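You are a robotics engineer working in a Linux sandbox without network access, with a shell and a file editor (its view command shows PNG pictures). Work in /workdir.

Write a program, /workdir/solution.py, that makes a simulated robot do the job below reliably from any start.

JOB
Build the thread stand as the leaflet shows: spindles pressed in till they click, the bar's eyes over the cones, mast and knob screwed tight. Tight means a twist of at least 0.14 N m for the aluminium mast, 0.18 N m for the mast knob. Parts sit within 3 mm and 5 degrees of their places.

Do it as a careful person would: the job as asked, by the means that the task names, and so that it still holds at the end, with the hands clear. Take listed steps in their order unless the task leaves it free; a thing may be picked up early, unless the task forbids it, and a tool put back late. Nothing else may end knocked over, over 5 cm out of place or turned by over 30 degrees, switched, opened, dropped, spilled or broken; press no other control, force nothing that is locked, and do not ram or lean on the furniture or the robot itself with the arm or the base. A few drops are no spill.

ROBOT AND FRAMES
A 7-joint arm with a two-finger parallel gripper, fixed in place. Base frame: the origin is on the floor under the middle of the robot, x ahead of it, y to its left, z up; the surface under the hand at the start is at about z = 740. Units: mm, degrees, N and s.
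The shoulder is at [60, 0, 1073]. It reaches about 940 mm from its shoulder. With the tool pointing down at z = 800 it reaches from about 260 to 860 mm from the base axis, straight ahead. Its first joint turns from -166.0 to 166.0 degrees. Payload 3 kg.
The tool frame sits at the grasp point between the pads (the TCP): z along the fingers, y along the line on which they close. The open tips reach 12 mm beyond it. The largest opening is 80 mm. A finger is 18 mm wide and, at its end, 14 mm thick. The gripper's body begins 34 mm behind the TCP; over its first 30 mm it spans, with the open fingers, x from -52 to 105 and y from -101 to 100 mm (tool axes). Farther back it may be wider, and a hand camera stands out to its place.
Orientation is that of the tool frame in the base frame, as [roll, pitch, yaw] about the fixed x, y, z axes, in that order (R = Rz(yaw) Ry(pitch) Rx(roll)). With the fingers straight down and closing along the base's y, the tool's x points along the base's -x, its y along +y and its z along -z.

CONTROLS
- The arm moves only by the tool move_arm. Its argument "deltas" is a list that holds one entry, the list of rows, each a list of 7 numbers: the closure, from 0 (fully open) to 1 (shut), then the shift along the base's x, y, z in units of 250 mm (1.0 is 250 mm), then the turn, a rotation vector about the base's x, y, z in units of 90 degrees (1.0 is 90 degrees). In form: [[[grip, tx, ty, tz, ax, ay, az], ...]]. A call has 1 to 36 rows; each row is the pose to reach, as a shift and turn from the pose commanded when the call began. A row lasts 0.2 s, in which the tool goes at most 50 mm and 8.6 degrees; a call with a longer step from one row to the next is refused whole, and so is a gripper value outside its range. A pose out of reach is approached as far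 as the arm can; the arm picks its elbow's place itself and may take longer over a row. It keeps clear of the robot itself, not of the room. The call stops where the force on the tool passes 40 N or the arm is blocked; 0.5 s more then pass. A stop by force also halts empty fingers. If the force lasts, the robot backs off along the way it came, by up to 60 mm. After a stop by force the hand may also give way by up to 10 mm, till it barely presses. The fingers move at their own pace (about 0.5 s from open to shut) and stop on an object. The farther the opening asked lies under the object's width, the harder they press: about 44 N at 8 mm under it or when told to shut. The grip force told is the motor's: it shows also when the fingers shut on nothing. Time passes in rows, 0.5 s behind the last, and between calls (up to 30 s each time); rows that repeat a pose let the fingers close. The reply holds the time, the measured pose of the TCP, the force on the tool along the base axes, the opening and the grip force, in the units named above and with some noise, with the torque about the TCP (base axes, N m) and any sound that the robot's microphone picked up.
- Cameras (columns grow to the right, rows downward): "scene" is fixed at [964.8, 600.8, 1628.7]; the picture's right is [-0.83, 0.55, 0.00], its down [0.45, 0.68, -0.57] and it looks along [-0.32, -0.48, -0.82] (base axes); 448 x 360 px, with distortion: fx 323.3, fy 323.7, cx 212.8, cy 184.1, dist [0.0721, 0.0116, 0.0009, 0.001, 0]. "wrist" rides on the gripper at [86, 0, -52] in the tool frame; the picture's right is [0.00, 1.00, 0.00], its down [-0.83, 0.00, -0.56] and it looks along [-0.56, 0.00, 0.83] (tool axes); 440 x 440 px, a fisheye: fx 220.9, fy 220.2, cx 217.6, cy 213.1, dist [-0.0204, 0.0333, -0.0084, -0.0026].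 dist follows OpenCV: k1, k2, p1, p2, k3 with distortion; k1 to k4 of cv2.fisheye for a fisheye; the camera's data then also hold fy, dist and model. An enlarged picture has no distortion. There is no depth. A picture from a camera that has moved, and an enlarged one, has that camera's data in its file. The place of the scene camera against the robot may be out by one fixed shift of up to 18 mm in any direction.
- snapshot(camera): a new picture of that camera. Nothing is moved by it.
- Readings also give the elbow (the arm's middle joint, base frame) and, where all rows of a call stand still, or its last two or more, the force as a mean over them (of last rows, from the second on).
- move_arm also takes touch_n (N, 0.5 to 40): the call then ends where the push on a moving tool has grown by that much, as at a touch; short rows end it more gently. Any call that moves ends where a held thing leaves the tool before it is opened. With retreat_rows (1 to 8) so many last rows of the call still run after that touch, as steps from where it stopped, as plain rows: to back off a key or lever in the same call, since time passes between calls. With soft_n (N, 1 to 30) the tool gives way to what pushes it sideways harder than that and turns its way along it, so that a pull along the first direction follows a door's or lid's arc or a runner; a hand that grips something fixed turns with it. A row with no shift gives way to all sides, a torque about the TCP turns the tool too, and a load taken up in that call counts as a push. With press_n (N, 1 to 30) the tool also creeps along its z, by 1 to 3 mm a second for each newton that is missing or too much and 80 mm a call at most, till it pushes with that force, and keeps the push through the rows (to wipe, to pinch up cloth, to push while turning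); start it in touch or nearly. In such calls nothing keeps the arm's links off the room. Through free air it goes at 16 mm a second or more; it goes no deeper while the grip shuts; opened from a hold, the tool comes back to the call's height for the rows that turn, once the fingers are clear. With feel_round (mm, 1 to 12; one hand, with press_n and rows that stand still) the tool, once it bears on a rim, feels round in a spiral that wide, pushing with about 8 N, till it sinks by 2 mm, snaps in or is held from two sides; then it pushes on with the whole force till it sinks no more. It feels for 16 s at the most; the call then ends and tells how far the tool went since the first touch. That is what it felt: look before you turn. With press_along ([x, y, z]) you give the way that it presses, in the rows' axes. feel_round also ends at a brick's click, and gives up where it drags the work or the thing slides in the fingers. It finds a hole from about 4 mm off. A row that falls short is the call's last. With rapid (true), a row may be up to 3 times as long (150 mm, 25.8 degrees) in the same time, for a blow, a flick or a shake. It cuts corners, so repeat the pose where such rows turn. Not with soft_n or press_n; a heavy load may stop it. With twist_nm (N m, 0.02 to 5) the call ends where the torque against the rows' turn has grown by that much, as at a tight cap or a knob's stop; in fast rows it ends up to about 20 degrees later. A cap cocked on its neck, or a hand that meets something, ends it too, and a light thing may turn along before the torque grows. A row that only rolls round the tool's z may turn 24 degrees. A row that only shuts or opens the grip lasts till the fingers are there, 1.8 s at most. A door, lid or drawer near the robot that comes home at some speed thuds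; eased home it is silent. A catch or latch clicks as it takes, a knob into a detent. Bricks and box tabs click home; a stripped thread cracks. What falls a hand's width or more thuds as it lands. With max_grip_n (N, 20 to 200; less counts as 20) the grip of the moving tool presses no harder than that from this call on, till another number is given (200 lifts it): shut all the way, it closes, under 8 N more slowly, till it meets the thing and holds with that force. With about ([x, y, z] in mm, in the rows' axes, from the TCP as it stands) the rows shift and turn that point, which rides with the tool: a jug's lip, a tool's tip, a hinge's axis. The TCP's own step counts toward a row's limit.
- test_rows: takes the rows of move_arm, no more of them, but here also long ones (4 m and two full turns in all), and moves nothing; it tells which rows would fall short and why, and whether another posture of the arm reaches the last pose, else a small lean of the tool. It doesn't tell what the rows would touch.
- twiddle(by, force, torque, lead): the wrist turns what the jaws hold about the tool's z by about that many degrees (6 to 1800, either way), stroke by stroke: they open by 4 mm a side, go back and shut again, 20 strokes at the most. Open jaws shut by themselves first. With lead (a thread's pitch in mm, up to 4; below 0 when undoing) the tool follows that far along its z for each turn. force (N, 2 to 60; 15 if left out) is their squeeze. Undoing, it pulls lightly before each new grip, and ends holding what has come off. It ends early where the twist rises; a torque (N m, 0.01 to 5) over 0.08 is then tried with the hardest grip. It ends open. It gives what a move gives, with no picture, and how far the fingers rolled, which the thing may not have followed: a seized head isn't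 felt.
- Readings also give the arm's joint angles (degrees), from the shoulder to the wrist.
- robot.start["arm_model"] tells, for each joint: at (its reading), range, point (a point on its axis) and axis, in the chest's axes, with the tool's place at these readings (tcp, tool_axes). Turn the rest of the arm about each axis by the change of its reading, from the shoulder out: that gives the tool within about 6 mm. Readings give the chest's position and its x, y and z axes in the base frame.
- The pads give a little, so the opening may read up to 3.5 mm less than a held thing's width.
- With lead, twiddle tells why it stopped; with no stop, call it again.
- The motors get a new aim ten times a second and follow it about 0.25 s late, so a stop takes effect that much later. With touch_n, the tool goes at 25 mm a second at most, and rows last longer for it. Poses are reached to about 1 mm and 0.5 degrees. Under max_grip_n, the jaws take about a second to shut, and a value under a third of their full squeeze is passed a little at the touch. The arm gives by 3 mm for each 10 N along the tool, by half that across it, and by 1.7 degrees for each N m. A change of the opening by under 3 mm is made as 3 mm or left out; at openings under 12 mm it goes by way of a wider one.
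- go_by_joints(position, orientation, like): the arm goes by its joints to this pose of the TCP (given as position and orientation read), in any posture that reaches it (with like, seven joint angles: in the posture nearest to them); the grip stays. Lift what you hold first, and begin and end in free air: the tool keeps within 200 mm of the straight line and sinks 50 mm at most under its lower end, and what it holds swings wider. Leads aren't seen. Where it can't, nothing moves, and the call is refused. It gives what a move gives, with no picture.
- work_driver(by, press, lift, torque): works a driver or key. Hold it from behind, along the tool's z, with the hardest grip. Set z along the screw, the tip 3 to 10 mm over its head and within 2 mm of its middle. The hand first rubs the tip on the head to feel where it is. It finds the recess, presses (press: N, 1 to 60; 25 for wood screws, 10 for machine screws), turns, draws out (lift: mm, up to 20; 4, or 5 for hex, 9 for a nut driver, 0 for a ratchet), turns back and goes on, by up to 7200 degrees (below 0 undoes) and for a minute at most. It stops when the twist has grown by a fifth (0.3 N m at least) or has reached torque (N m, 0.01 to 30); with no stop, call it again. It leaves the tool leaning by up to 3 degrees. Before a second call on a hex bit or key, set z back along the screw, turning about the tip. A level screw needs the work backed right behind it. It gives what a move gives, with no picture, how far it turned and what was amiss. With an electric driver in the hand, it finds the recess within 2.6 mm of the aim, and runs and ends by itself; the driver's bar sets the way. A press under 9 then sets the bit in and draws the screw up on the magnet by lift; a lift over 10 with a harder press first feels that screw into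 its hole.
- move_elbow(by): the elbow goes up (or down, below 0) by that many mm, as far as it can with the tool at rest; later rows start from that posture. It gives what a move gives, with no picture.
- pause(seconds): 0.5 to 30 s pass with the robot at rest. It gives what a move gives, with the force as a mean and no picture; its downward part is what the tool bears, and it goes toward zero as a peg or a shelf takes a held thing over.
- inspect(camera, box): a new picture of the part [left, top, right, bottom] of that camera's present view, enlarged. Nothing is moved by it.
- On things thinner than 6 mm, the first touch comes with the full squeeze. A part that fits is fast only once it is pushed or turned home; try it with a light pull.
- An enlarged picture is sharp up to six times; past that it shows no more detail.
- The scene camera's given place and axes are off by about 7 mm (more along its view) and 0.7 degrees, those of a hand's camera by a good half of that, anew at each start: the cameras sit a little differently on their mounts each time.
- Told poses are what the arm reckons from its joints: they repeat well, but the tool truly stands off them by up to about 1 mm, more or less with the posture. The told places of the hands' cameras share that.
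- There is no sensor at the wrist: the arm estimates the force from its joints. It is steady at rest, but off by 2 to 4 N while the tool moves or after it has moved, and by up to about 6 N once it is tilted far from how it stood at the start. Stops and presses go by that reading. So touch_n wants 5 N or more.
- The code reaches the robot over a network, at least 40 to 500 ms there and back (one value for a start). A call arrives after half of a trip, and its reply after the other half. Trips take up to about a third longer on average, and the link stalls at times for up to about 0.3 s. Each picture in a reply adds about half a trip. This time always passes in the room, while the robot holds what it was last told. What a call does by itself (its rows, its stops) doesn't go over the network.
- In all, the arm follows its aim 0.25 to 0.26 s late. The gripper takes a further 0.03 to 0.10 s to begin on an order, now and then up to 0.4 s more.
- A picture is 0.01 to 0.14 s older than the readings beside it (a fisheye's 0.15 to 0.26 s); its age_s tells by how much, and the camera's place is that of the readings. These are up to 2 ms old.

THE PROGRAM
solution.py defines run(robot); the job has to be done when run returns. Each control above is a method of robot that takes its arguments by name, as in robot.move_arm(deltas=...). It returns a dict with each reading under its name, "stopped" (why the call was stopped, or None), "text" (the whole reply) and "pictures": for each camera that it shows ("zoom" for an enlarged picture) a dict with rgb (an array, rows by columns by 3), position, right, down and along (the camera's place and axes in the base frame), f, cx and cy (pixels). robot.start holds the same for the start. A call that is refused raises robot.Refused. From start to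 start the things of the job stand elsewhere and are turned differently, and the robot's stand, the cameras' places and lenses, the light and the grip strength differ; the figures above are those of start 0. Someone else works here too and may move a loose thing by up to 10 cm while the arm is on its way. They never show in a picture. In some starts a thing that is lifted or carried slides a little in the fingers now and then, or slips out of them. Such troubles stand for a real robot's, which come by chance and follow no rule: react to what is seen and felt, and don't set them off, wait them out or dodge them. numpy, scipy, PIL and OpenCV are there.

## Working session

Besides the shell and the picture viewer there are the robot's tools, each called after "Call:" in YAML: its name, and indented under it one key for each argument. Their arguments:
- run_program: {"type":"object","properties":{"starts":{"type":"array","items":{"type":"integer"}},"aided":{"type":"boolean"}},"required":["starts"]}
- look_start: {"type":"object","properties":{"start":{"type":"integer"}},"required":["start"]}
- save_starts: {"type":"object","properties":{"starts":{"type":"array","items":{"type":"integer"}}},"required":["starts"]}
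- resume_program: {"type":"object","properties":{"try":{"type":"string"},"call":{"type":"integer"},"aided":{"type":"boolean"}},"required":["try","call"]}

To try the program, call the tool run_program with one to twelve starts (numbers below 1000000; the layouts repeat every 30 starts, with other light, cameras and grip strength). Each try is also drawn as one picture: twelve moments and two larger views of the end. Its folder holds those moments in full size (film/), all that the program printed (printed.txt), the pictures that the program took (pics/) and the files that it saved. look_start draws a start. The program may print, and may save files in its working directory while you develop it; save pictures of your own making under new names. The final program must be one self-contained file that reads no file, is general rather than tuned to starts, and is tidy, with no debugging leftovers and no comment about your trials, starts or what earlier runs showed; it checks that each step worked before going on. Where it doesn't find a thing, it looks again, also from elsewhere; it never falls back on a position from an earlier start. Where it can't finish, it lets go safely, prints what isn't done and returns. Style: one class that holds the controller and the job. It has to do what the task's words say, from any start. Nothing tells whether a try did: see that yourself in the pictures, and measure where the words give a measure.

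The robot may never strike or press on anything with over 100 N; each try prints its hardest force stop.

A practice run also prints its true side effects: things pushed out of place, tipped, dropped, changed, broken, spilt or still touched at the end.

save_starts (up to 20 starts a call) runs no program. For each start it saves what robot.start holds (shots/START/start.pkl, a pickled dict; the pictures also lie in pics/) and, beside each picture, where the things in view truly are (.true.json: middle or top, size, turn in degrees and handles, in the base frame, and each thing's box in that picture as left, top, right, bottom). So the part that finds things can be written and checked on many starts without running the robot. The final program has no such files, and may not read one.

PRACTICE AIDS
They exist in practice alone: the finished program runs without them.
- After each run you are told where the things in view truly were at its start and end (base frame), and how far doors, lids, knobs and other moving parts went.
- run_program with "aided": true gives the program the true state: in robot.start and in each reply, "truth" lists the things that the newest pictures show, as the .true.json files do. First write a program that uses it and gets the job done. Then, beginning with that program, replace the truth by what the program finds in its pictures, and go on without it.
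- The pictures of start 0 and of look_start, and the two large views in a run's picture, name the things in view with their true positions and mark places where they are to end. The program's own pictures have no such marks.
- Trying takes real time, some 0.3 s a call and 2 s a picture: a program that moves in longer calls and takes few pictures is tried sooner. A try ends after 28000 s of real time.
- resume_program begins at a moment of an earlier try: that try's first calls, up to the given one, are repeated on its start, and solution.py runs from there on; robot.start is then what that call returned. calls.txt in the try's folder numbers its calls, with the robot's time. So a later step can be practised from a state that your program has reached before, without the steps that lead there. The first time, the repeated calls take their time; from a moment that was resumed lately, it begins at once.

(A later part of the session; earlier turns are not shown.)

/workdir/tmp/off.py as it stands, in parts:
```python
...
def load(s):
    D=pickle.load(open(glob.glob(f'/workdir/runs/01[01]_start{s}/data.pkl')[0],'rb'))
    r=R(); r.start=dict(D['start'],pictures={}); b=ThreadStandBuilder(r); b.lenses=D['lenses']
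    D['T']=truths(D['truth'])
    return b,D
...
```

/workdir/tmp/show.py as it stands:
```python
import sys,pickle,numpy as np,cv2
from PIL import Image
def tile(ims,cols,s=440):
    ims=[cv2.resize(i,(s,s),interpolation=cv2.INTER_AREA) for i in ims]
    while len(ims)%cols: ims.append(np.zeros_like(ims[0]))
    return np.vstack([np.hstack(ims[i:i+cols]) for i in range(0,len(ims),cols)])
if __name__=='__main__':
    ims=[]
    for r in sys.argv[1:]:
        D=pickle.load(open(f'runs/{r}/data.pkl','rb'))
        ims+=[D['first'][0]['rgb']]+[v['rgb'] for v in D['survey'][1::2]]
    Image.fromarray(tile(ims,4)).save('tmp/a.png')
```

```bash
cd /workdir && grep -n "MOUNT" runs/023_start14/full.txt | head -20; awk '/MOUNT bar/{f=1} f' runs/023_start14/full.txt | head -150 | cut -c1-250
```

```text
60:[68s cpu 23] MOUNT first spindle
91:[116s cpu 26] MOUNT second spindle
122:[157s cpu 29] MOUNT mast
181:[326s cpu 34] MOUNT first holder
217:[377s cpu 39] MOUNT second holder
233:[394s cpu 41] MOUNT second holder
296:[468s cpu 49] MOUNT red cone
334:[520s cpu 55] MOUNT blue cone
373:[575s cpu 60] MOUNT bar
411:[625s cpu 66] MOUNT knob
487:[866s cpu 76] MOUNT knob
539:[940s cpu 83] MOUNT knob
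592:[1010s cpu 88] MOUNT knob
658:[1097s cpu 96] MOUNT knob
698:[1156s cpu 102] MOUNT knob
[575s cpu 60] MOUNT bar
  #239 move_arm  p[397.6, 652.9, 888.5] d[ 0.3 -0.6 -0. ] F[0.8, -2.1, -1.3] T[0.27, -0.08, 0.08] w54.3 g0.1 q[ 61  45   3  78  -2  57 -56]
  #240 inspect
[578s cpu 61] refine bar True [0.75] at [378.3  684.89 759.92] tilt 0.0 yaw 137.8 err [-0.7  -0.11 -0.08] true yaw 138.0
  #241 move_arm  p[346.4, 666.9, 887.6] d[-0.   0.4 -0.7] F[-0.4, 0.4, -0.7] T[0.02, -0.14, -0.04] w54.3 g0.0 q[ 78  44 -14  82  12  56  31]
  #242 inspect
[584s cpu 62] refine bar True [0.73, 0.55] at [378.27 684.87 759.64] tilt 0.0 yaw 137.8 err [-0.73 -0.13 -0.36] true yaw 138.0
[584s cpu 62] take bar point [ 0.  -0.  13.5] tilt 0.0 tool [378.27 684.87 769.14] lean (array([ 0., -0.,  0.]), np.float64(-42.21862659550771))
  #243 move_arm  p[346.4, 666.9, 887.6] d[-0.   0.3 -0.5] F[-0.51, 0.43, -0.62] T[0.02, -0.15, -0.04] w33.4 g0.3 q[ 78  44 -14  82  12  56  31]
  #244 move_arm  p[367.6, 678.8, 842.2] d[-0.   0.   0.1] F[-1.2, 0.7, 0.7] T[-0.11, -0.13, -0.06] w33.4 g0.1 q[ 65  51   0  75   0  54 -36]
  #245 move_arm  p[378.3, 685.0, 818.5] d[ 0.   0.1 -0.6] F[1.2, 0.4, -1.5] T[-0.32, 0.18, 0.05] w33.4 g0.0 q[ 61  56   6  70  -6  54 -70]
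  #246 inspect
[591s cpu 63] refine bar True [0.75, 0.55, 0.74] at [378.29 685.   759.48] tilt 0.0 yaw 137.8 err [-0.71 -0.   -0.52] true yaw 138.0
  #247 move_arm  p[378.3, 685.2, 808.9] d[ 0.   0.2 -0.1] F[0.3, -0.6, -1.5] T[-0.08, 0.06, -0.06] w33.4 g0.1 q[ 61  57   6  70  -6  54 -70]
  #248 move_arm {'touch_n': 10} p[378.3, 685.1, 768.8] d[ 0.   0.1 -0.2] F[-0.8, 1.1, 0.1] T[-0.35, 0.0, 0.22] w33.4 g0.1 q[ 61  61   6  68  -6  51 -70]
  #249 move_arm  p[378.3, 685.1, 768.9] d[ 0.   0.1 -0. ] F[-0.74, 1.09, 0.07] T[-0.36, -0.01, 0.22] w19.8 g25.9 q[ 61  61   6  68  -6  51 -70]
  #250 move_arm {'touch_n': 12} p[378.2, 684.9, 818.9] d[-0.1 -0.1 -0. ] F[-0.9, 0.3, -2.0] T[-0.18, -0.25, -0.19] w19.8 g26.1 q[ 61  56   6  70  -6  54 -70]
  #251 move_arm  p[479.8, 529.0, 960.7] d[-0.   0.2  0.2] F[-0.1, 0.8, -1.7] T[-0.04, -0.11, -0.1] w19.8 g25.8 q[  43   28   10   96   -5   56 -107]
  #252 move_arm  p[568.7, 550.1, 992.4] d[-0.1 -0.3 -0. ] F[-0.4, 0.6, -0.9] T[-0.14, 0.12, 0.06] w19.8 g26.3 q[  41   42   10   68   -7   70 -118]
  #253 move_elbow {'by': 150} p[568.7, 550.1, 992.5] d[-0.1 -0.2  0.1] F[-0.4, 0.7, -1.1] T[-0.15, 0.13, 0.06] w19.8 g25.7 q[  41   42   10   68   -7   70 -118] out of reach, approached as far as the arm can: row 1
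  #254 inspect
[607s cpu 64] refine foot True [0.68] at [568.7  549.78 757.5 ] tilt 0.0 yaw 169.0 err [-0.3  -0.22  0.5 ] true yaw 169.0
  #255 inspect
  #256 inspect
       seen 0.48 1 1 [ 0.06 -0.25 -0.12] [-0.01 -0.15  0.13]
[607s cpu 64] check_hold bar shift [0. 0. 0.] turn [0. 0. 0.] score 0.51 at [568.77 550.12 983.08] tilt 0.2 yaw -11.5 err [-1.23  0.12 -0.92] true yaw 168.0
[607s cpu 64] lower bar [568.64 549.8  950.42] (array([ 0., -0.,  0.]), np.float64(-11.048626388728067)) foot at [568.7  549.78 757.5 ] tilt 0.0 yaw 169.0 err [-0.3  -0.22  0.5 ] true yaw 169.0
  #257 move_arm  p[568.4, 549.4, 973.7] d[-0.2 -0.4  0.3] F[-0.8, -0.1, -1.0] T[-0.06, -0.03, 0.11] w19.8 g26.2 q[  40   43   10   70   -7   68 -118]
  #258 move_arm {'touch_n': 10} p[569.1, 550.0, 950.1] d[0.5 0.2 3.7] F[-0.1, 0.4, 3.7] T[-0.29, 0.01, -0.05] w19.8 g25.7 q[  42   44    8   71   -6   65 -119]
  #259 move_arm  p[569.0, 550.0, 950.1] d[-0.1  0.   0.4] F[0.46, 1.11, -1.4] T[-0.25, -0.02, -0.1] w32.7 g0.0 q[  42   44    8   71   -6   65 -119]
  #260 move_arm  p[568.9, 550.2, 988.0] d[-0.2  0.2 -3.7] F[-1.0, 0.3, 0.0] T[-0.21, -0.17, -0.06] w32.7 g0.1 q[  41   42    9   69   -6   69 -119]
  #261 move_arm  p[600.4, 530.9, 1069.3] d[-0.2 -0.5 -0. ] F[0.2, 0.9, -2.2] T[-0.12, 0.02, -0.18] w32.7 g0.2 q[  41   44    6   53   -4   83 -104]
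  #262 inspect
[620s cpu 65] refine bar True [0.64] at [569.07 550.1  941.16] tilt 0.0 yaw 168.8 err [-0.93  0.1   0.16] true yaw 169.0
  #263 move_arm  p[550.8, 518.2, 1069.5] d[ 0.1 -0.  -0. ] F[1.1, 2.3, -0.3] T[-0.4, 0.12, -0.23] w32.7 g0.0 q[ 52  31  -8  75   4  74 -16]
  #264 inspect
[625s cpu 66] refine bar True [0.64, 0.76] at [568.91 550.15 940.63] tilt 0.0 yaw 168.8 err [-1.09  0.15 -0.37] true yaw 169.0
[625s cpu 66] off_seat bar (np.float64(0.5561219135787623), np.float64(0.1329026992470972))
[625s cpu 66] MOUNT knob
  #265 move_arm  p[182.9, 627.1, 881.7] d[ 0.  -0.1  0. ] F[1.0, 1.7, -1.4] T[-0.19, 0.19, 0.11] w32.7 g0.1 q[ 74  29   5 107  -4  44  -8]
  #266 inspect
[630s cpu 67] refine knob True [0.86] at [181.6  665.03 748.32] tilt 0.0 yaw -0.0 err [-0.4  -0.97  0.32] true yaw -80.0
  #267 move_arm  p[143.2, 665.1, 879.0] d[ 0.2  0.1 -0.3] F[-1.2, -0.7, 0.2] T[0.13, -0.11, 0.0] w32.7 g0.0 q[ 92  35 -10  99   8  47  78]
  #268 inspect
[636s cpu 68] refine knob True [0.86, 0.9] at [181.58 665.08 748.19] tilt 0.0 yaw -0.0 err [-0.42 -0.92  0.19] true yaw -80.0
[636s cpu 68] take knob point [ 0. -0. 15.] tilt 0.0 tool [181.58 665.08 755.19] lean (array([ 0.,  0., -0.]), np.float64(179.9673775208977))
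  #269 move_arm  p[143.1, 665.1, 879.0] d[ 0.1  0.  -0.2] F[-1.23, -0.64, 0.26] T[0.13, -0.12, -0.01] w42.6 g0.0 q[ 92  35 -10  99   8  47  78]
  #270 move_arm  p[181.3, 665.0, 804.9] d[-0.3 -0.1 -0.3] F[-1.1, 2.0, -0.7] T[-0.3, 0.02, -0.24] w42.6 g0.0 q[88 43 -9 96  9 41 74]
  #271 move_elbow {'by': 150} p[181.2, 665.0, 805.0] d[-0.3 -0.1 -0.1] F[-1.1, 1.8, -0.7] T[-0.28, 0.03, -0.24] w42.6 g0.0 q[88 43 -9 96  9 41 74] out of reach, approached as far as the arm can: row 1
  #272 inspect
[641s cpu 70] refine knob True [0.87, 0.89, 0.75] at [181.57 665.23 747.91] tilt 0.0 yaw -0.1 err [-0.43 -0.77 -0.09] true yaw -80.0
  #273 move_arm  p[181.4, 665.1, 794.5] d[-0.2 -0.1 -0.4] F[-0.6, 0.0, -0.4] T[-0.03, -0.02, -0.07] w42.6 g0.1 q[87 44 -8 96  9 40 74]
  #274 move_arm {'touch_n': 10} p[181.3, 665.4, 755.4] d[-0.3  0.2  0.5] F[-0.6, 0.7, 0.0] T[-0.21, -0.14, -0.06] w42.6 g0.0 q[87 49 -8 94 10 37 74]
  #275 move_arm  p[181.3, 665.4, 755.4] d[-0.2  0.1  0.4] F[-0.62, 0.83, 0.04] T[-0.2, -0.15, -0.05] w28.9 g26.1 q[87 49 -8 94 10 37 74]
  #276 move_arm {'touch_n': 12} p[181.9, 664.7, 804.9] d[ 0.4 -0.6 -0.1] F[-0.3, 1.5, -0.9] T[-0.13, 0.11, -0.09] w28.9 g26.0 q[87 43 -8 96  9 41 74]
  #277 move_arm  p[415.9, 528.7, 949.6] d[-0.8 -0.1  0.7] F[-0.7, 2.3, -0.5] T[-0.45, 0.09, -0.14] w28.9 g26.2 q[ 75  24 -21 106  11  52  68]
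  #278 move_arm  p[568.7, 549.6, 994.5] d[ 0.2 -0.3  0. ] F[-1.6, 1.6, -0.8] T[-0.38, -0.19, 0.04] w28.9 g25.8 q[ 61  43 -21  68  15  71  67]
  #279 move_elbow {'by': 150} p[568.7, 549.7, 994.9] d[ 0.2 -0.1  0.4] F[-2.5, -0.6, 0.7] T[-0.17, -0.28, -0.05] w28.9 g25.8 q[51 42 -6 68  4 70 72] out of reach, approached as far as the arm can: row 1
  #280 inspect
[659s cpu 71] refine foot True [0.61] at [567.89 550.32 757.5 ] tilt 0.0 yaw 168.6 err [-1.11  0.32  0.5 ] true yaw 169.0
  #281 inspect
       seen 0.37 1 1 [-0.08 -0.28  0.41] [-0.03  0.4  -0.  ]
[659s cpu 71] check_hold knob shift [0. 0. 0.] turn [0. 0. 0.] score 0.24 at [568.97 549.6  987.41] tilt 0.2 yaw 153.7 err [-0.03 -0.4  -0.59] true yaw -106.0
[659s cpu 71] lower knob [567.64 550.44 966.99] (array([ 0., -0.,  0.]), np.float64(153.59885215071643)) foot at [567.89 550.32 757.5 ] tilt 0.0 yaw 168.6 err [-1.11  0.32  0.5 ] true yaw 169.0
  #282 move_arm  p[567.7, 550.5, 975.9] d[0.1 0.1 0.4] F[-1.1, 1.3, -1.1] T[-0.34, -0.08, 0.13] w28.9 g25.7 q[51 42 -6 70  4 68 72]
  #283 move_arm {'touch_n': 10} p[567.5, 550.3, 966.4] d[-0.1 -0.1  3.4] F[1.8, 0.6, 5.9] T[-0.4, 0.09, -0.04] w28.5 g25.7 q[51 43 -6 71  4 66 72]
  #284 twiddle {'by': 1800, 'force': 20, 'torque': 0.25, 'lead': 1.0} p[568.1, 550.1, 964.8] d[0. 0. 0.] F[-0.96, 0.85, 0.56] T[-0.09, -0.14, 0.11] w44.5 g0.0 q[ 51  43  -5  70   4  67 102] fingers rolled: 1110.0 strokes: 7
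  #285 twiddle {'by': 1800, 'force': 20, 'torque': 0.25, 'lead': 1.0} p[567.8, 550.6, 963.8] d[0. 0. 0.] F[-0.16, 1.05, -1.06] T[-0.26, 0.05, -0.08] w44.5 g0.0 q[ 50  43  -4  70   4  66 102] fingers rolled: 900.0 strokes: 6
  #286 twiddle {'by': 1800, 'force': 20, 'torque': 0.25, 'lead': 1.0} p[567.9, 549.9, 963.3] d[0. 0. 0.] F[-1.76, 0.24, -0.36] T[-0.05, -0.32, 0.08] w44.8 g0.0 q[40 44 11 70 -8 67 17] fingers rolled: 135.0 strokes: 3 stopped: the twist at the wrist r
  #287 move_arm {'twist_nm': 0.6} p[568.0, 549.9, 963.3] d[0.1 0.  0. ] F[-1.76, 0.23, -0.34] T[-0.06, -0.33, 0.07] w44.8 g0.1 q[40 44 11 70 -8 67 17]
  #288 move_arm {'twist_nm': 0.6} p[568.0, 549.9, 963.3] d[0.1 0.  0. ] F[-0.9, 1.6, 0.3] T[-0.19, -0.23, 0.01] w44.8 g0.1 q[40 43 10 70 -7 67 19]
  #289 move_arm {'twist_nm': 0.6} p[568.1, 549.8, 963.3] d[ 0.2 -0.1  0. ] F[-1.5, -0.2, -0.1] T[-0.01, -0.15, 0.19] w44.8 g0.1 q[40 43 10 70 -7 67 21]
  #290 move_arm {'twist_nm': 0.6} p[568.2, 549.7, 963.3] d[ 0.2 -0.2  0. ] F[-0.7, -0.8, -1.5] T[-0.03, 0.02, 0.11] w44.8 g0.1 q[41 43 10 70 -7 67 23]
  #291 move_arm {'twist_nm': 0.6} p[568.2, 549.7, 963.3] d[ 0.2 -0.1  0. ] F[-0.6, -0.2, -2.1] T[-0.08, 0.04, 0.01] w44.8 g0.0 q[41 43  9 70 -7 67 25]
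  #292 move_arm  p[568.0, 549.9, 963.4] d[-0.1  0.1  0.1] F[-0.69, 0.25, -1.73] T[-0.14, -0.02, 0.02] w28.9 g26.6 q[41 43  9 70 -7 67 25]
  #293 move_arm {'twist_nm': 0.6} p[567.9, 550.0, 963.5] d[-0.2  0.2  0.2] F[-0.3, 1.7, 0.3] T[-0.29, -0.09, 0.33] w28.9 g25.6 q[41 43  9 70 -6 67 27]
  #294 move_arm {'twist_nm': 0.6} p[567.9, 550.0, 963.6] d[-0.1  0.2  0.3] F[0.2, 0.9, 0.0] T[-0.02, -0.14, 0.23] w28.9 g25.8 q[41 43  9 70 -6 67 28]
  #295 move_arm {'twist_nm': 0.6} p[567.8, 550.0, 963.7] d[-0.2  0.1  0.3] F[0.6, 0.4, 1.3] T[-0.17, 0.02, 0.27] w28.9 g26.2 q[41 43  9 70 -6 67 29]
  #296 move_arm {'twist_nm': 0.6} p[567.8, 550.0, 963.8] d[-0.2  0.1  0.3] F[0.6, 1.1, 0.7] T[-0.17, -0.11, 0.22] w28.9 g26.1 q[42 43  8 70 -6 67 31]
  #297 move_arm {'twist_nm': 0.6} p[567.8, 550.0, 963.8] d[-0.1  0.1  0.2] F[0.0, 1.5, 0.6] T[-0.4, -0.09, 0.16] w28.9 g25.9 q[42 43  8 70 -6 67 32]
  #298 move_arm {'twist_nm': 0.6} p[567.9, 550.1, 963.8] d[0.  0.1 0.2] F[-1.1, 1.9, 2.7] T[-0.21, -0.16, 0.15] w28.9 g25.7 q[42 43  8 71 -6 67 33]
  #299 move_arm {'twist_nm': 0.6} p[567.8, 550.0, 963.8] d[-0.1  0.   0.1] F[-0.9, 1.8, 3.3] T[-0.15, -0.14, 0.23] w28.9 g26.4 q[42 43  8 70 -5 67 34]
  #300 move_arm {'twist_nm': 0.6} p[567.7, 550.0, 963.8] d[-0.2  0.   0.1] F[-1.2, 1.2, 2.4] T[-0.15, -0.15, 0.23] w28.9 g25.9 q[42 43  8 70 -5 67 35]
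  #301 move_arm {'twist_nm': 0.6} p[567.6, 549.7, 963.8] d[-0.2 -0.3  0.1] F[-1.5, 1.5, 2.5] T[-0.14, -0.21, 0.31] w28.9 g25.8 q[42 43  7 70 -5 67 36]
  #302 move_arm {'twist_nm': 0.6} p[567.5, 549.7, 963.8] d[-0.3 -0.2  0.1] F[-0.9, 1.3, 2.9] T[-0.11, -0.18, 0.21] w28.5 g25.7 q[42 43  7 70 -5 67 38]
  #303 move_arm {'twist_nm': 0.6} p[567.4, 549.7, 963.8] d[-0.3 -0.2  0. ] F[-0.3, 0.1, 1.6] T[0.07, -0.26, 0.16] w28.5 g25.8 q[42 43  7 70 -5 67 39]
  #304 move_arm {'twist_nm': 0.6} p[567.4, 549.7, 963.8] d[-0.2 -0.1  0. ] F[0.0, -0.1, 0.7] T[-0.12, -0.33, 0.14] w28.5 g26.2 q[43 43  7 70 -5 67 40]
  #305 move_arm {'twist_nm': 0.6} p[567.5, 549.8, 963.8] d[-0.1  0.   0. ] F[-0.3, -0.2, 1.5] T[-0.26, -0.21, 0.16] w28.5 g26.1 q[43 43  7 70 -4 67 41]
  #306 move_arm {'twist_nm': 0.6} p[567.5, 549.7, 963.8] d[-0.1 -0.1  0. ] F[-0.5, 0.3, 1.8] T[-0.12, -0.05, 0.21] w28.1 g26.1 q[43 43  6 70 -4 67 42]
  #307 move_arm {'twist_nm': 0.6} p[567.4, 549.8, 963.8] d[-0.1  0.   0. ] F[0.1, 0.0, 3.1] T[-0.14, 0.08, 0.24] w28.1 g26.2 q[43 43  6 70 -4 67 43]
  #308 move_arm {'twist_nm': 0.6} p[567.4, 549.8, 963.8] d[-0.1  0.   0. ] F[-0.3, 1.0, 2.7] T[-0.31, -0.21, 0.28] w28.1 g25.7 q[43 43  6 70 -4 67 44]
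  #309 move_arm {'twist_nm': 0.6} p[567.3, 549.9, 963.8] d[-0.2  0.1  0. ] F[0.2, 0.6, 3.0] T[-0.26, -0.07, 0.34] w28.1 g26.8 q[43 43  6 70 -4 67 45]
  #310 move_arm {'twist_nm': 0.6} p[567.5, 549.9, 963.8] d[0.1 0.1 0. ] F[0.0, 0.8, 4.0] T[-0.32, -0.18, 0.46] w28.1 g25.8 q[43 43  6 70 -4 67 46]
  #311 move_arm {'twist_nm': 0.6} p[567.4, 549.9, 963.8] d[-0.1  0.1  0. ] F[0.6, -0.1, 2.5] T[-0.16, -0.17, 0.44] w28.1 g25.7 q[44 43  6 70 -4 67 47]
  #312 move_arm {'twist_nm': 0.6} p[567.3, 550.0, 963.8] d[-0.1  0.1  0. ] F[1.4, 0.8, 3.7] T[-0.11, -0.1, 0.52] w28.5 g26.1 q[44 43  5 70 -4 67 49]
  #313 move_arm {'twist_nm': 0.6} p[567.5, 550.0, 963.8] d[0.1 0.1 0. ] F[1.2, 1.1, 2.8] T[-0.09, 0.07, 0.72] w28.5 g25.7 q[44 43  5 70 -4 67 50]
  #314 move_arm  p[567.7, 550.2, 962.8] d[ 0.3  0.3 -1. ] F[0.07, 1.2, 0.03] T[-0.09, -0.01, 0.07] w43.3 g0.0 q[44 43  5 70 -4 67 50]
  #315 move_arm  p[567.9, 550.3, 1013.1] d[ 0.5  0.4 -0.7] F[-0.2, 1.3, -0.8] T[-0.28, -0.09, -0.07] w43.3 g0.1 q[44 41  5 66 -3 73 50]
  #316 move_arm  p[530.1, 550.2, 1083.8] d[ 0.8 -0.1 -0.2] F[-0.9, 1.1, -2.1] T[-0.11, 0.03, 0.02] w43.3 g0.0 q[45 33  6 69 -3 78 52]
  #317 inspect
[850s cpu 73] refine knob True [0.86] at [568.49 550.3  953.07] tilt 0.0 yaw 168.6 err [-0.51  0.3   0.07] true yaw -102.0
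  #318 move_arm  p[567.9, 511.6, 1083.3] d[-0.6 -0.1 -0.8] F[-0.2, 0.7, -2.2] T[-0.27, 0.0, 0.0] w43.3 g0.0 q[ 32  34  19  70 -10  78 -40]
  #319 inspect
[856s cpu 74] refine knob True [0.86, 0.75] at [568.48 550.25 953.04] tilt 0.0 yaw -0.0 err [-0.52  0.25  0.04] true yaw -102.0
[856s cpu 74] off_seat knob (np.float64(0.5952676586315288), np.float64(0.00011459665254114654))
  #320 move_arm  p[567.9, 513.3, 1069.3] d[ 0.  -0.2 -0. ] F[-1.9, 0.6, 0.8] T[0.01, -0.22, 0.06] w43.3 g0.0 q[ 32  34  18  71 -10  76 -40]
  #321 inspect
[859s cpu 75] refine bar True [0.64] at [568.39 550.31 941.13] tilt 0.0 yaw -176.6 err [-1.61  0.31  0.13] true yaw -177.0
  #322 move_arm  p[533.1, 540.2, 1069.3] d[ 0.3 -0.6 -0.2] F[-0.1, 1.6, 0.0] T[0.03, 0.02, -0.03] w43.3 g0.0 q[43 32  8 73 -5 75 36]
  #323 inspect
[864s cpu 76] refine bar True [0.67, 0.65] at [568.38 550.6  940.76] tilt 0.0 yaw -176.6 err [-1.62  0.6  -0.24] true yaw -177.0
[864s cpu 76] off_seat bar (np.float64(0.611784562335938), np.float64(14.778723443321098))
Setback: the bar does not sit in its place.
  #324 move_arm  p[533.1, 540.2, 1069.3] d[ 0.2 -0.4 -0.1] F[-0.19, 1.49, -0.04] T[0.04, 0.01, -0.03] w53.6 g0.0 q[43 32  8 73 -5 75 36]
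[866s cpu 76] MOUNT knob
  #325 move_arm  p[531.0, 540.3, 1084.0] d[-0.2  0.  -0. ] F[-1.1, 0.4, -0.2] T[-0.2, -0.05, 0.17] w53.6 g0.0 q[43 32  8 72 -5 76 36]
  #326 inspect
[868s cpu 77] refine knob True [0.85] at [568.4  550.42 952.87] tilt 0.0 yaw 0.3 err [-0.6   0.42 -0.13] true yaw -102.0
  #327 move_arm  p[578.0, 513.1, 1083.6] d[-0.4 -0.  -0.3] F[-0.7, -0.2, -0.3] T[-0.18, -0.06, 0.13] w53.6 g0.0 q[ 31  36  21  66 -12  80 -55]
  #328 inspect
[873s cpu 78] refine knob True [0.84, 0.74] at [568.37 550.22 952.91] tilt 0.0 yaw -0.1 err [-0.63  0.22 -0.09] true yaw -102.0
[873s cpu 78] take knob point [ 0. -0. 15.] tilt 0.0 tool [567.89 550.32 959.91] lean (array([ 0., -0.,  0.]), np.float64(-31.401147849283575))
  #329 move_arm  p[578.0, 513.1, 1083.6] d[-0.3 -0.  -0.2] F[-0.63, -0.21, -0.31] T[-0.19, -0.06, 0.13] w43.3 g0.0 q[ 31  36  21  66 -12  80 -55]
  #330 move_arm  p[567.6, 550.8, 1009.8] d[-0.3  0.5 -0.1] F[0.6, 0.5, -0.1] T[-0.04, -0.06, 0.25] w43.3 g0.1 q[ 30  44  26  66 -19  74 -93]
  #331 move_elbow {'by': 150} p[567.5, 550.9, 1010.0] d[-0.3  0.5  0.1] F[0.2, 2.8, -0.3] T[-0.33, -0.1, 0.09] w43.3 g0.1 q[ 40  42  12  67  -8  72 -98] out of reach, approached as far as the arm can: row 1
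  #332 move_arm  p[567.9, 550.0, 999.9] d[ 0.  -0.3 -0. ] F[-1.3, 1.8, 1.3] T[-0.27, -0.11, 0.17] w43.3 g0.0 q[ 39  42  12  68  -8  71 -97]
  #333 move_arm {'touch_n': 10} p[568.2, 550.2, 960.3] d[ 0.3 -0.1  0.4] F[-0.3, 0.6, 0.1] T[-0.06, -0.01, 0.15] w43.3 g0.1 q[ 39  44  12  71  -9  66 -97]
  #334 move_arm  p[568.1, 550.2, 960.3] d[ 0.1 -0.1  0.3] F[-0.3, 0.53, 0.39] T[-0.06, -0.04, 0.17] w28.9 g26.2 q[ 39  44  12  71  -9  66 -97]
  #335 twiddle {'by': 1800, 'force': 20, 'torque': 0.25, 'lead': 1.0} p[568.0, 550.1, 960.2] d[0. 0. 0.] F[-0.81, -0.08, -0.82] T[0.06, -0.01, 0.01] w44.8 g0.2 q[ 39  43  12  72  -9  66 -96] fingers rolled: 0.0 strokes: 2 stopped: the twist at the wr
  #336 move_arm {'twist_nm': 0.6} p[568.0, 550.1, 960.1] d[ 0.   0.  -0.1] F[-0.88, -0.08, -0.82] T[0.05, -0.01, 0.01] w44.8 g0.1 q[ 39  43  12  72  -9  66 -96]
  #337 move_arm {'twist_nm': 0.6} p[568.0, 550.0, 960.1] d[ 0.  -0.1 -0.1] F[-0.4, 0.4, -1.2] T[-0.09, 0.19, -0.04] w44.8 g0.0 q[ 39  43  12  72  -9  66 -95]
  #338 move_arm {'twist_nm': 0.6} p[568.0, 550.0, 960.1] d[ 0.  -0.1 -0.1] F[-0.3, 0.0, -1.2] T[-0.09, 0.24, -0.12] w44.8 g0.0 q[ 39  43  12  72  -9  66 -93]
  #339 move_arm {'twist_nm': 0.6} p[568.1, 549.9, 960.1] d[ 0.1 -0.2 -0. ] F[0.4, -0.6, -1.9] T[-0.06, 0.15, 0.04] w44.8 g0.1 q[ 40  43  11  72  -9  66 -91]
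  #340 move_arm {'twist_nm': 0.6} p[568.0, 549.9, 960.0] d[-0.  -0.1 -0.1] F[-0.8, -0.9, -0.6] T[0.01, 0.1, 0.12] w44.8 g0.0 q[ 40  43  11  72  -8  66 -89]
  #341 move_arm  p[568.2, 549.9, 960.0] d[ 0.2 -0.1 -0.1] F[-0.46, -0.6, -0.66] T[-0.02, 0.13, 0.11] w29.3 g25.9 q[ 40  43  11  71  -8  66 -89]
  #342 move_arm {'twist_nm': 0.6} p[567.9, 550.3, 960.0] d[-0.1  0.3 -0.1] F[-0.5, 0.2, 1.1] T[-0.2, 0.26, 0.43] w29.3 g25.8 q[ 40  43  11  71  -8  66 -87]
  #343 move_arm {'twist_nm': 0.6} p[567.8, 550.4, 960.0] d[-0.2  0.3 -0.1] F[-0.9, 2.3, 0.9] T[-0.18, -0.02, 0.27] w29.3 g26.2 q[ 40  43  10  71  -8  66 -86]
  #344 move_arm {'twist_nm': 0.6} p[567.8, 550.5, 960.0] d[-0.1  0.4 -0.1] F[-0.7, 1.1, 1.8] T[-0.12, -0.04, 0.29] w29.3 g26.0 q[ 40  43  10  71  -8  66 -84]
  #345 move_arm {'twist_nm': 0.6} p[567.8, 550.5, 960.0] d[-0.1  0.3 -0. ] F[-1.0, 1.3, 1.7] T[-0.21, 0.02, 0.21] w29.3 g25.8 q[ 40  43  10  71  -8  66 -83]
  #346 move_arm {'twist_nm': 0.6} p[567.9, 550.5, 960.0] d[ 0.   0.2 -0. ] F[-0.6, 1.0, 2.5] T[-0.2, 0.06, 0.28] w29.3 g26.2 q[ 41  43  10  71  -8  66 -82]
  #347 move_arm {'twist_nm': 0.6} p[567.8, 550.5, 960.0] d[-0.1  0.1 -0. ] F[0.3, 1.5, 1.7] T[-0.21, -0.03, 0.4] w29.3 g26.1 q[ 41  43  10  72  -7  65 -81]
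  #348 move_arm {'twist_nm': 0.6} p[567.9, 550.4, 960.0] d[ 0.  0. -0.] F[-0.8, 0.9, -0.4] T[-0.31, -0.06, 0.35] w28.9 g26.1 q[ 41  43  10  71  -7  65 -80]
  #349 move_arm {'twist_nm': 0.6} p[567.9, 550.5, 960.0] d[ 0.   0.1 -0. ] F[-0.7, 1.1, -1.3] T[-0.17, -0.03, 0.33] w28.9 g26.4 q[ 41  43   9  71  -7  66 -78]
  #350 move_arm {'twist_nm': 0.6} p[567.9, 550.6, 960.0] d[ 0.   0.2 -0. ] F[-0.6, 0.7, -0.7] T[-0.11, -0.13, 0.07] w28.9 g25.4 q[ 41  43   9  71  -7  66 -77]
  #351 move_arm {'twist_nm': 0.6} p[567.8, 550.6, 960.0] d[-0.1  0.1 -0. ] F[-0.4, 0.8, -0.6] T[-0.11, -0.09, 0.06] w28.9 g26.0 q[ 41  43   9  71  -7  66 -76]
  #352 move_arm {'twist_nm': 0.6} p[567.7, 550.7, 960.0] d[-0.2  0.2 -0. ] F[-0.1, 0.5, -0.6] T[0.03, -0.07, 0.18] w28.5 g26.3 q[ 41  43   9  71  -7  66 -75]
  #353 move_arm {'twist_nm': 0.6} p[567.8, 550.6, 960.0] d[-0.   0.1 -0. ] F[-0.3, 1.0, -0.9] T[0.13, -0.26, 0.37] w28.5 g26.2 q[ 41  43   9  71  -6  66 -74]
  #354 move_arm {'twist_nm': 0.6} p[567.9, 550.9, 959.9] d[ 0.1  0.3 -0.1] F[-0.4, 1.2, 0.3] T[-0.08, -0.06, 0.46] w28.5 g26.1 q[ 42  43   9  71  -6  66 -73]
  #355 move_arm  p[567.9, 549.7, 960.1] d[ 0.1 -0.9  0.1] F[-0.14, 1.07, 0.01] T[-0.34, -0.01, 0.11] w42.6 g0.0 q[ 42  43   8  72  -6  65 -72]
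  #356 move_arm  p[567.6, 550.2, 1009.4] d[-0.2 -0.4 -0.6] F[-1.8, -0.6, -0.8] T[0.03, -0.06, -0.11] w42.6 g0.1 q[ 41  41   9  68  -6  71 -73]
```

```bash
cd /workdir/tmp && cat off.py | head -60; cat > y1.py <<'EOF'
import sys,pickle
d=pickle.load(open(f'../runs/{sys.argv[1]}/log.pkl','rb'))
for s in d['saved']:
    t={x['name']:x for x in s['truth']}
    keys=[k for k in t if any(w in k for w in ('mast','knob','bar','foot'))]
    if s['n']>int(sys.argv[2]): print(s['n'],s['what'],s['name'],{k[:14]:(t[k]['yaw'],t[k]['centre'][2]) for k in keys})
EOF
python3 y1.py 023_start14 120
```

```text
import pickle,sys,glob,numpy as np,cv2,time
sys.path.insert(0,'/workdir'); sys.path.insert(0,'/workdir/tmp')
from core import *
import core
from show import tile
from PIL import Image
np.set_printoptions(precision=2, suppress=True, linewidth=190)
NAMES={'oblong iron foot':'foot','red thread cone':'red cone','blue thread cone':'blue cone','thread guide bar':'bar','aluminium mast':'mast','mast knob':'knob','thread stand leaflet':'leaflet','mast board':'rack','cone board':'tray','wooden spindle':'spindle','cone holder':'holder'}
STARTS=[1,3,4,6,7,8,9,10,12,15,18,19]
def truths(tr):
    out={}
    for t in tr:
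        n=NAMES.get(t['name'])
        if not n: continue
        c=np.array(t['centre'])
        if n in('spindle','holder'):
            if any(k.endswith(n) and np.linalg.norm(np.array(v['centre'])-c)<8 for k,v in out.items()): continue
            n=('second ' if 'first '+n in out else 'first ')+n
        out[n]=t
    return out
def tpose(n,t):
    R=yawed(float(t['yaw'])); return pose(np.array(t['centre'])-R@[0,96.5 if n=='leaflet' else 0,t['size'][2]/2],R)
class R:
    pass
def load(s):
    D=pickle.load(open(glob.glob(f'/workdir/runs/01[01]_start{s}/data.pkl')[0],'rb'))
    r=R(); r.start=dict(D['start'],pictures={}); b=ThreadStandBuilder(r); b.lenses=D['lenses']
    D['T']=truths(D['truth'])
    return b,D
def draw(b,view,items,scale=2):
    im=cv2.resize(view['rgb'],None,fx=scale,fy=scale,interpolation=cv2.INTER_CUBIC); im=np.clip(im*(110/np.median(im)),0,255).astype(np.uint8)
    for n,P in items:
        pts,d,shown=(p[0] for p in b.outline(n,P[None],view)); px,_=b.project(view,pts); ok=b.open_pixels(view,n)[b.pixel_index(view,px)]&shown
        for i in np.flatnonzero(ok):
            c=tuple(int(round(v*16)) for v in (px[i]+.5)*scale-.5); cv2.circle(im,c,20 if i<len(d) else 28,(255,0,255) if i<len(d) else (0,255,255),-1,cv2.LINE_AA,4)
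    return im
def loadlog(run):
    b,S=loadlog0(run)
    for e in S:
        for v in e['views']: v.setdefault('load',None if not e['held'] else apply(e['in_hand'],b.skin_of(e['held'])))
    return b,S
def loadlog0(run):
    D=pickle.load(open(glob.glob(f'/workdir/runs/{run}*/log.pkl')[0],'rb'))
    r=R(); r.start=dict(D['start']); b=ThreadStandBuilder(r)
    return b,D['saved']
def restore(b,e):
    b.things=dict(e['things']); b.camera_error=e['error'].copy(); b.held=e['held']; b.in_hand=e['in_hand']; b.built=list(e['built']); b.floor=TABLE; b.calibrated=True
    b.reading=dict(b.reading); b.reading['position']=e['tool'][:3,3]; b.reading['orientation']=Rotation.from_matrix(e['tool'][:3,:3]).as_euler('xyz',degrees=True); b.reading['joint angles']=e['joints']
    if e['views']: b.reading['gripper_width']=e['views'][-1]['opening']
122 refine first holder {'oblong iron fo': (169.0, 757.0), 'thread guide b': (138.0, 760.0), 'aluminium mast': (108.0, 858.0), 'mast knob': (-80.0, 748.0)}
129 refine foot {'oblong iron fo': (169.0, 757.0), 'thread guide b': (138.0, 760.0), 'aluminium mast': (108.0, 858.0), 'mast knob': (-80.0, 748.0), 'mast board': (138.0, 754.0)}
130 hold first holder {'oblong iron fo': (169.0, 757.0), 'thread guide b': (138.0, 760.0), 'aluminium mast': (108.0, 858.0), 'mast knob': (-80.0, 748.0), 'mast board': (138.0, 754.0)}
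137 refine first holder {'oblong iron fo': (169.0, 757.0), 'thread guide b': (138.0, 760.0), 'aluminium mast': (108.0, 858.0), 'mast knob': (-80.0, 748.0), 'mast board': (138.0, 754.0)}
139 refine first holder {'oblong iron fo': (169.0, 757.0), 'thread guide b': (138.0, 760.0), 'aluminium mast': (108.0, 858.0), 'mast knob': (-80.0, 748.0), 'mast board': (138.0, 754.0)}
141 refine second holder {'oblong iron fo': (169.0, 757.0), 'thread guide b': (138.0, 760.0), 'aluminium mast': (108.0, 858.0), 'mast knob': (-80.0, 748.0)}
143 refine second holder {'oblong iron fo': (169.0, 757.0), 'thread guide b': (138.0, 760.0), 'aluminium mast': (108.0, 858.0), 'mast knob': (-80.0, 748.0)}
148 refine second holder {'oblong iron fo': (169.0, 757.0), 'thread guide b': (138.0, 760.0), 'aluminium mast': (108.0, 858.0), 'mast knob': (-80.0, 748.0), 'mast board': (138.0, 754.0)}
151 refine second holder {'oblong iron fo': (169.0, 757.0), 'thread guide b': (138.0, 760.0), 'aluminium mast': (108.0, 858.0), 'mast knob': (-80.0, 748.0)}
158 survey None {'oblong iron fo': (169.0, 757.0), 'thread guide b': (138.0, 760.0), 'aluminium mast': (108.0, 858.0), 'mast knob': (-80.0, 748.0)}
160 refine second holder {'oblong iron fo': (169.0, 757.0), 'thread guide b': (138.0, 760.0), 'aluminium mast': (108.0, 858.0), 'mast knob': (-80.0, 748.0)}
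163 refine second holder {'oblong iron fo': (169.0, 757.0), 'thread guide b': (138.0, 760.0), 'aluminium mast': (108.0, 858.0), 'mast knob': (-80.0, 748.0)}
166 refine second holder {'oblong iron fo': (169.0, 757.0), 'thread guide b': (138.0, 760.0), 'aluminium mast': (108.0, 858.0), 'mast knob': (-80.0, 748.0)}
174 refine foot {'oblong iron fo': (169.0, 757.0), 'thread guide b': (138.0, 760.0), 'aluminium mast': (108.0, 858.0), 'mast knob': (-80.0, 748.0), 'mast board': (138.0, 754.0)}
175 hold second holder {'oblong iron fo': (169.0, 757.0), 'thread guide b': (138.0, 760.0), 'aluminium mast': (108.0, 858.0), 'mast knob': (-80.0, 748.0), 'mast board': (138.0, 754.0)}
183 refine second holder {'oblong iron fo': (169.0, 757.0), 'thread guide b': (138.0, 760.0), 'aluminium mast': (108.0, 858.0), 'mast knob': (-80.0, 748.0), 'mast board': (138.0, 754.0)}
185 refine second holder {'oblong iron fo': (169.0, 757.0), 'thread guide b': (138.0, 760.0), 'aluminium mast': (108.0, 858.0), 'mast knob': (-80.0, 748.0), 'mast board': (138.0, 754.0)}
187 refine red cone {'oblong iron fo': (169.0, 757.0), 'thread guide b': (138.0, 760.0), 'aluminium mast': (108.0, 858.0), 'mast knob': (-80.0, 748.0)}
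189 refine red cone {'oblong iron fo': (169.0, 757.0), 'thread guide b': (138.0, 760.0), 'aluminium mast': (108.0, 858.0), 'mast knob': (-80.0, 748.0)}
193 refine red cone {'oblong iron fo': (169.0, 757.0), 'thread guide b': (138.0, 760.0), 'aluminium mast': (108.0, 858.0), 'mast knob': (-80.0, 748.0)}
200 refine foot {'oblong iron fo': (169.0, 757.0), 'thread guide b': (138.0, 760.0), 'aluminium mast': (108.0, 858.0), 'mast knob': (-80.0, 748.0), 'mast board': (138.0, 754.0)}
202 hold red cone {'oblong iron fo': (169.0, 757.0), 'thread guide b': (138.0, 760.0), 'aluminium mast': (108.0, 858.0), 'mast knob': (-80.0, 748.0), 'mast board': (138.0, 754.0)}
209 refine red cone {'oblong iron fo': (169.0, 757.0), 'thread guide b': (138.0, 760.0), 'aluminium mast': (108.0, 858.0), 'mast knob': (-80.0, 748.0), 'mast board': (138.0, 754.0)}
211 refine red cone {'oblong iron fo': (169.0, 757.0), 'thread guide b': (138.0, 760.0), 'aluminium mast': (108.0, 858.0), 'mast knob': (-80.0, 748.0), 'mast board': (138.0, 754.0)}
213 refine blue cone {'oblong iron fo': (169.0, 757.0), 'thread guide b': (138.0, 760.0), 'aluminium mast': (108.0, 858.0), 'mast knob': (-80.0, 748.0)}
215 refine blue cone {'oblong iron fo': (169.0, 757.0), 'thread guide b': (138.0, 760.0), 'aluminium mast': (108.0, 858.0), 'mast knob': (-80.0, 748.0)}
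218 refine blue cone {'oblong iron fo': (169.0, 757.0), 'thread guide b': (138.0, 760.0), 'aluminium mast': (108.0, 858.0), 'mast knob': (-80.0, 748.0)}
226 refine foot {'oblong iron fo': (169.0, 757.0), 'thread guide b': (138.0, 760.0), 'aluminium mast': (108.0, 858.0), 'mast knob': (-80.0, 748.0), 'mast board': (138.0, 754.0)}
228 hold blue cone {'oblong iron fo': (169.0, 757.0), 'thread guide b': (138.0, 760.0), 'aluminium mast': (108.0, 858.0), 'mast knob': (-80.0, 748.0), 'mast board': (138.0, 754.0)}
235 refine blue cone {'oblong iron fo': (169.0, 757.0), 'thread guide b': (138.0, 760.0), 'aluminium mast': (108.0, 858.0), 'mast knob': (-80.0, 748.0), 'mast board': (138.0, 754.0)}
238 refine blue cone {'oblong iron fo': (169.0, 757.0), 'thread guide b': (138.0, 760.0), 'aluminium mast': (108.0, 858.0), 'mast knob': (-80.0, 748.0), 'mast board': (138.0, 754.0)}
240 refine bar {'oblong iron fo': (169.0, 757.0), 'thread guide b': (138.0, 760.0), 'aluminium mast': (108.0, 858.0), 'mast knob': (-80.0, 748.0), 'mast board': (138.0, 754.0)}
242 refine bar {'oblong iron fo': (169.0, 757.0), 'thread guide b': (138.0, 760.0), 'aluminium mast': (108.0, 858.0), 'mast knob': (-80.0, 748.0), 'mast board': (138.0, 754.0)}
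246 refine bar {'oblong iron fo': (169.0, 757.0), 'thread guide b': (138.0, 760.0), 'aluminium mast': (108.0, 858.0), 'mast knob': (-80.0, 748.0), 'mast board': (138.0, 754.0)}
254 refine foot {'oblong iron fo': (169.0, 757.0), 'thread guide b': (168.0, 984.0), 'aluminium mast': (108.0, 858.0), 'mast knob': (-80.0, 748.0), 'mast board': (138.0, 754.0)}
256 hold bar {'oblong iron fo': (169.0, 757.0), 'thread guide b': (168.0, 984.0), 'aluminium mast': (108.0, 858.0), 'mast knob': (-80.0, 748.0), 'mast board': (138.0, 754.0)}
262 refine bar {'oblong iron fo': (169.0, 757.0), 'thread guide b': (169.0, 941.0), 'aluminium mast': (108.0, 858.0), 'mast knob': (-80.0, 748.0), 'mast board': (138.0, 754.0)}
264 refine bar {'oblong iron fo': (169.0, 757.0), 'thread guide b': (169.0, 941.0), 'aluminium mast': (108.0, 858.0), 'mast knob': (-80.0, 748.0), 'mast board': (138.0, 754.0)}
266 refine knob {'oblong iron fo': (169.0, 757.0), 'thread guide b': (169.0, 941.0), 'aluminium mast': (108.0, 858.0), 'mast knob': (-80.0, 748.0), 'mast board': (138.0, 754.0)}
268 refine knob {'oblong iron fo': (169.0, 757.0), 'thread guide b': (169.0, 941.0), 'aluminium mast': (108.0, 858.0), 'mast knob': (-80.0, 748.0), 'mast board': (138.0, 754.0)}
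272 refine knob {'oblong iron fo': (169.0, 757.0), 'thread guide b': (169.0, 941.0), 'aluminium mast': (108.0, 858.0), 'mast knob': (-80.0, 748.0), 'mast board': (138.0, 754.0)}
280 refine foot {'oblong iron fo': (169.0, 757.0), 'thread guide b': (169.0, 941.0), 'aluminium mast': (108.0, 858.0), 'mast knob': (-106.0, 988.0), 'mast board': (138.0, 754.0)}
281 hold knob {'oblong iron fo': (169.0, 757.0), 'thread guide b': (169.0, 941.0), 'aluminium mast': (108.0, 858.0), 'mast knob': (-106.0, 988.0), 'mast board': (138.0, 754.0)}
317 refine knob {'oblong iron fo': (169.0, 757.0), 'thread guide b': (-177.0, 941.0), 'aluminium mast': (108.0, 858.0), 'mast knob': (-102.0, 953.0), 'mast board': (138.0, 754.0)}
319 refine knob {'oblong iron fo': (169.0, 757.0), 'thread guide b': (-177.0, 941.0), 'aluminium mast': (108.0, 858.0), 'mast knob': (-102.0, 953.0), 'mast board': (138.0, 754.0)}
321 refine bar {'oblong iron fo': (169.0, 757.0), 'thread guide b': (-177.0, 941.0), 'aluminium mast': (108.0, 858.0), 'mast knob': (-102.0, 953.0), 'mast board': (138.0, 754.0)}
323 refine bar {'oblong iron fo': (169.0, 757.0), 'thread guide b': (-177.0, 941.0), 'aluminium mast': (108.0, 858.0), 'mast knob': (-102.0, 953.0), 'mast board': (138.0, 754.0)}
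326 refine knob {'oblong iron fo': (169.0, 757.0), 'thread guide b': (-177.0, 941.0), 'aluminium mast': (108.0, 858.0), 'mast knob': (-102.0, 953.0), 'mast board': (138.0, 754.0)}
328 refine knob {'oblong iron fo': (169.0, 757.0), 'thread guide b': (-177.0, 941.0), 'aluminium mast': (108.0, 858.0), 'mast knob': (-102.0, 953.0), 'mast board': (138.0, 754.0)}
358 refine knob {'oblong iron fo': (169.0, 757.0), 'thread guide b': (-177.0, 941.0), 'aluminium mast': (108.0, 858.0), 'mast knob': (-103.0, 953.0)}
360 refine knob {'oblong iron fo': (169.0, 757.0), 'thread guide b': (-177.0, 941.0), 'aluminium mast': (108.0, 858.0), 'mast knob': (-103.0, 953.0), 'mast board': (138.0, 754.0)}
362 refine bar {'oblong iron fo': (169.0, 757.0), 'thread guide b': (-177.0, 941.0), 'aluminium mast': (108.0, 858.0), 'mast knob': (-103.0, 953.0), 'mast board': (138.0, 754.0)}
364 refine bar {'oblong iron fo': (169.0, 757.0), 'thread guide b': (-177.0, 941.0), 'aluminium mast': (108.0, 858.0), 'mast knob': (-103.0, 953.0), 'mast board': (138.0, 754.0)}
367 refine knob {'oblong iron fo': (169.0, 757.0), 'thread guide b': (-177.0, 941.0), 'aluminium mast': (108.0, 858.0), 'mast knob': (-103.0, 953.0), 'mast board': (138.0, 754.0)}
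369 refine knob {'oblong iron fo': (169.0, 757.0), 'thread guide b': (-177.0, 941.0), 'aluminium mast': (108.0, 858.0), 'mast knob': (-103.0, 953.0), 'mast board': (138.0, 754.0)}
403 refine knob {'oblong iron fo': (169.0, 757.0), 'thread guide b': (-177.0, 941.0), 'aluminium mast': (108.0, 858.0), 'mast knob': (-104.0, 953.0), 'mast board': (138.0, 754.0)}
405 refine knob {'oblong iron fo': (169.0, 757.0), 'thread guide b': (-177.0, 941.0), 'aluminium mast': (108.0, 858.0), 'mast knob': (-104.0, 953.0), 'mast board': (138.0, 754.0)}
407 refine bar {'oblong iron fo': (169.0, 757.0), 'thread guide b': (-177.0, 941.0), 'aluminium mast': (108.0, 858.0), 'mast knob': (-104.0, 953.0), 'mast board': (138.0, 754.0)}
410 refine knob {'oblong iron fo': (169.0, 757.0), 'thread guide b': (-177.0, 941.0), 'aluminium mast': (108.0, 858.0), 'mast knob': (-104.0, 953.0), 'mast board': (138.0, 754.0)}
412 refine knob {'oblong iron fo': (169.0, 757.0), 'thread guide b': (-177.0, 941.0), 'aluminium mast': (108.0, 858.0), 'mast knob': (-104.0, 953.0)}
456 refine knob {'oblong iron fo': (168.0, 757.0), 'thread guide b': (-177.0, 941.0), 'aluminium mast': (108.0, 858.0), 'mast knob': (-107.0, 953.0), 'mast board': (138.0, 754.0)}
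458 refine knob {'oblong iron fo': (168.0, 757.0), 'thread guide b': (-177.0, 941.0), 'aluminium mast': (108.0, 858.0), 'mast knob': (-107.0, 953.0), 'mast board': (138.0, 754.0)}
460 refine bar {'oblong iron fo': (168.0, 757.0), 'thread guide b': (-177.0, 941.0), 'aluminium mast': (108.0, 858.0), 'mast knob': (-107.0, 953.0), 'mast board': (138.0, 754.0)}
462 refine bar {'oblong iron fo': (168.0, 757.0), 'thread guide b': (-177.0, 941.0), 'aluminium mast': (108.0, 858.0), 'mast knob': (-107.0, 953.0), 'mast board': (138.0, 754.0)}
465 refine knob {'oblong iron fo': (168.0, 757.0), 'thread guide b': (-177.0, 941.0), 'aluminium mast': (108.0, 858.0), 'mast knob': (-107.0, 953.0), 'mast board': (138.0, 754.0)}
467 refine knob {'oblong iron fo': (168.0, 757.0), 'thread guide b': (-177.0, 941.0), 'aluminium mast': (108.0, 858.0), 'mast knob': (-107.0, 953.0), 'mast board': (138.0, 754.0)}
485 refine knob {'oblong iron fo': (168.0, 757.0), 'thread guide b': (-177.0, 941.0), 'aluminium mast': (108.0, 858.0), 'mast knob': (-107.0, 953.0), 'mast board': (138.0, 754.0)}
487 refine knob {'oblong iron fo': (168.0, 757.0), 'thread guide b': (-177.0, 941.0), 'aluminium mast': (108.0, 858.0), 'mast knob': (-107.0, 953.0), 'mast board': (138.0, 754.0)}
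489 refine bar {'oblong iron fo': (168.0, 757.0), 'thread guide b': (-177.0, 941.0), 'aluminium mast': (108.0, 858.0), 'mast knob': (-107.0, 953.0), 'mast board': (138.0, 754.0)}
491 refine bar {'oblong iron fo': (168.0, 757.0), 'thread guide b': (-177.0, 941.0), 'aluminium mast': (108.0, 858.0), 'mast knob': (-107.0, 953.0), 'mast board': (138.0, 754.0)}
494 refine knob {'oblong iron fo': (168.0, 757.0), 'thread guide b': (-177.0, 941.0), 'aluminium mast': (108.0, 858.0), 'mast knob': (-107.0, 953.0)}
496 refine knob {'oblong iron fo': (168.0, 757.0), 'thread guide b': (-177.0, 941.0), 'aluminium mast': (108.0, 858.0), 'mast knob': (-107.0, 953.0), 'mast board': (138.0, 754.0)}
514 refine knob {'oblong iron fo': (168.0, 757.0), 'thread guide b': (-177.0, 941.0), 'aluminium mast': (108.0, 858.0), 'mast knob': (-107.0, 953.0), 'mast board': (138.0, 754.0)}
516 refine knob {'oblong iron fo': (168.0, 757.0), 'thread guide b': (-177.0, 941.0), 'aluminium mast': (108.0, 858.0), 'mast knob': (-107.0, 953.0), 'mast board': (138.0, 754.0)}
518 refine bar {'oblong iron fo': (168.0, 757.0), 'thread guide b': (-177.0, 941.0), 'aluminium mast': (108.0, 858.0), 'mast knob': (-107.0, 953.0), 'mast board': (138.0, 754.0)}
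520 refine bar {'oblong iron fo': (168.0, 757.0), 'thread guide b': (-177.0, 941.0), 'aluminium mast': (108.0, 858.0), 'mast knob': (-107.0, 953.0), 'mast board': (138.0, 754.0)}
```

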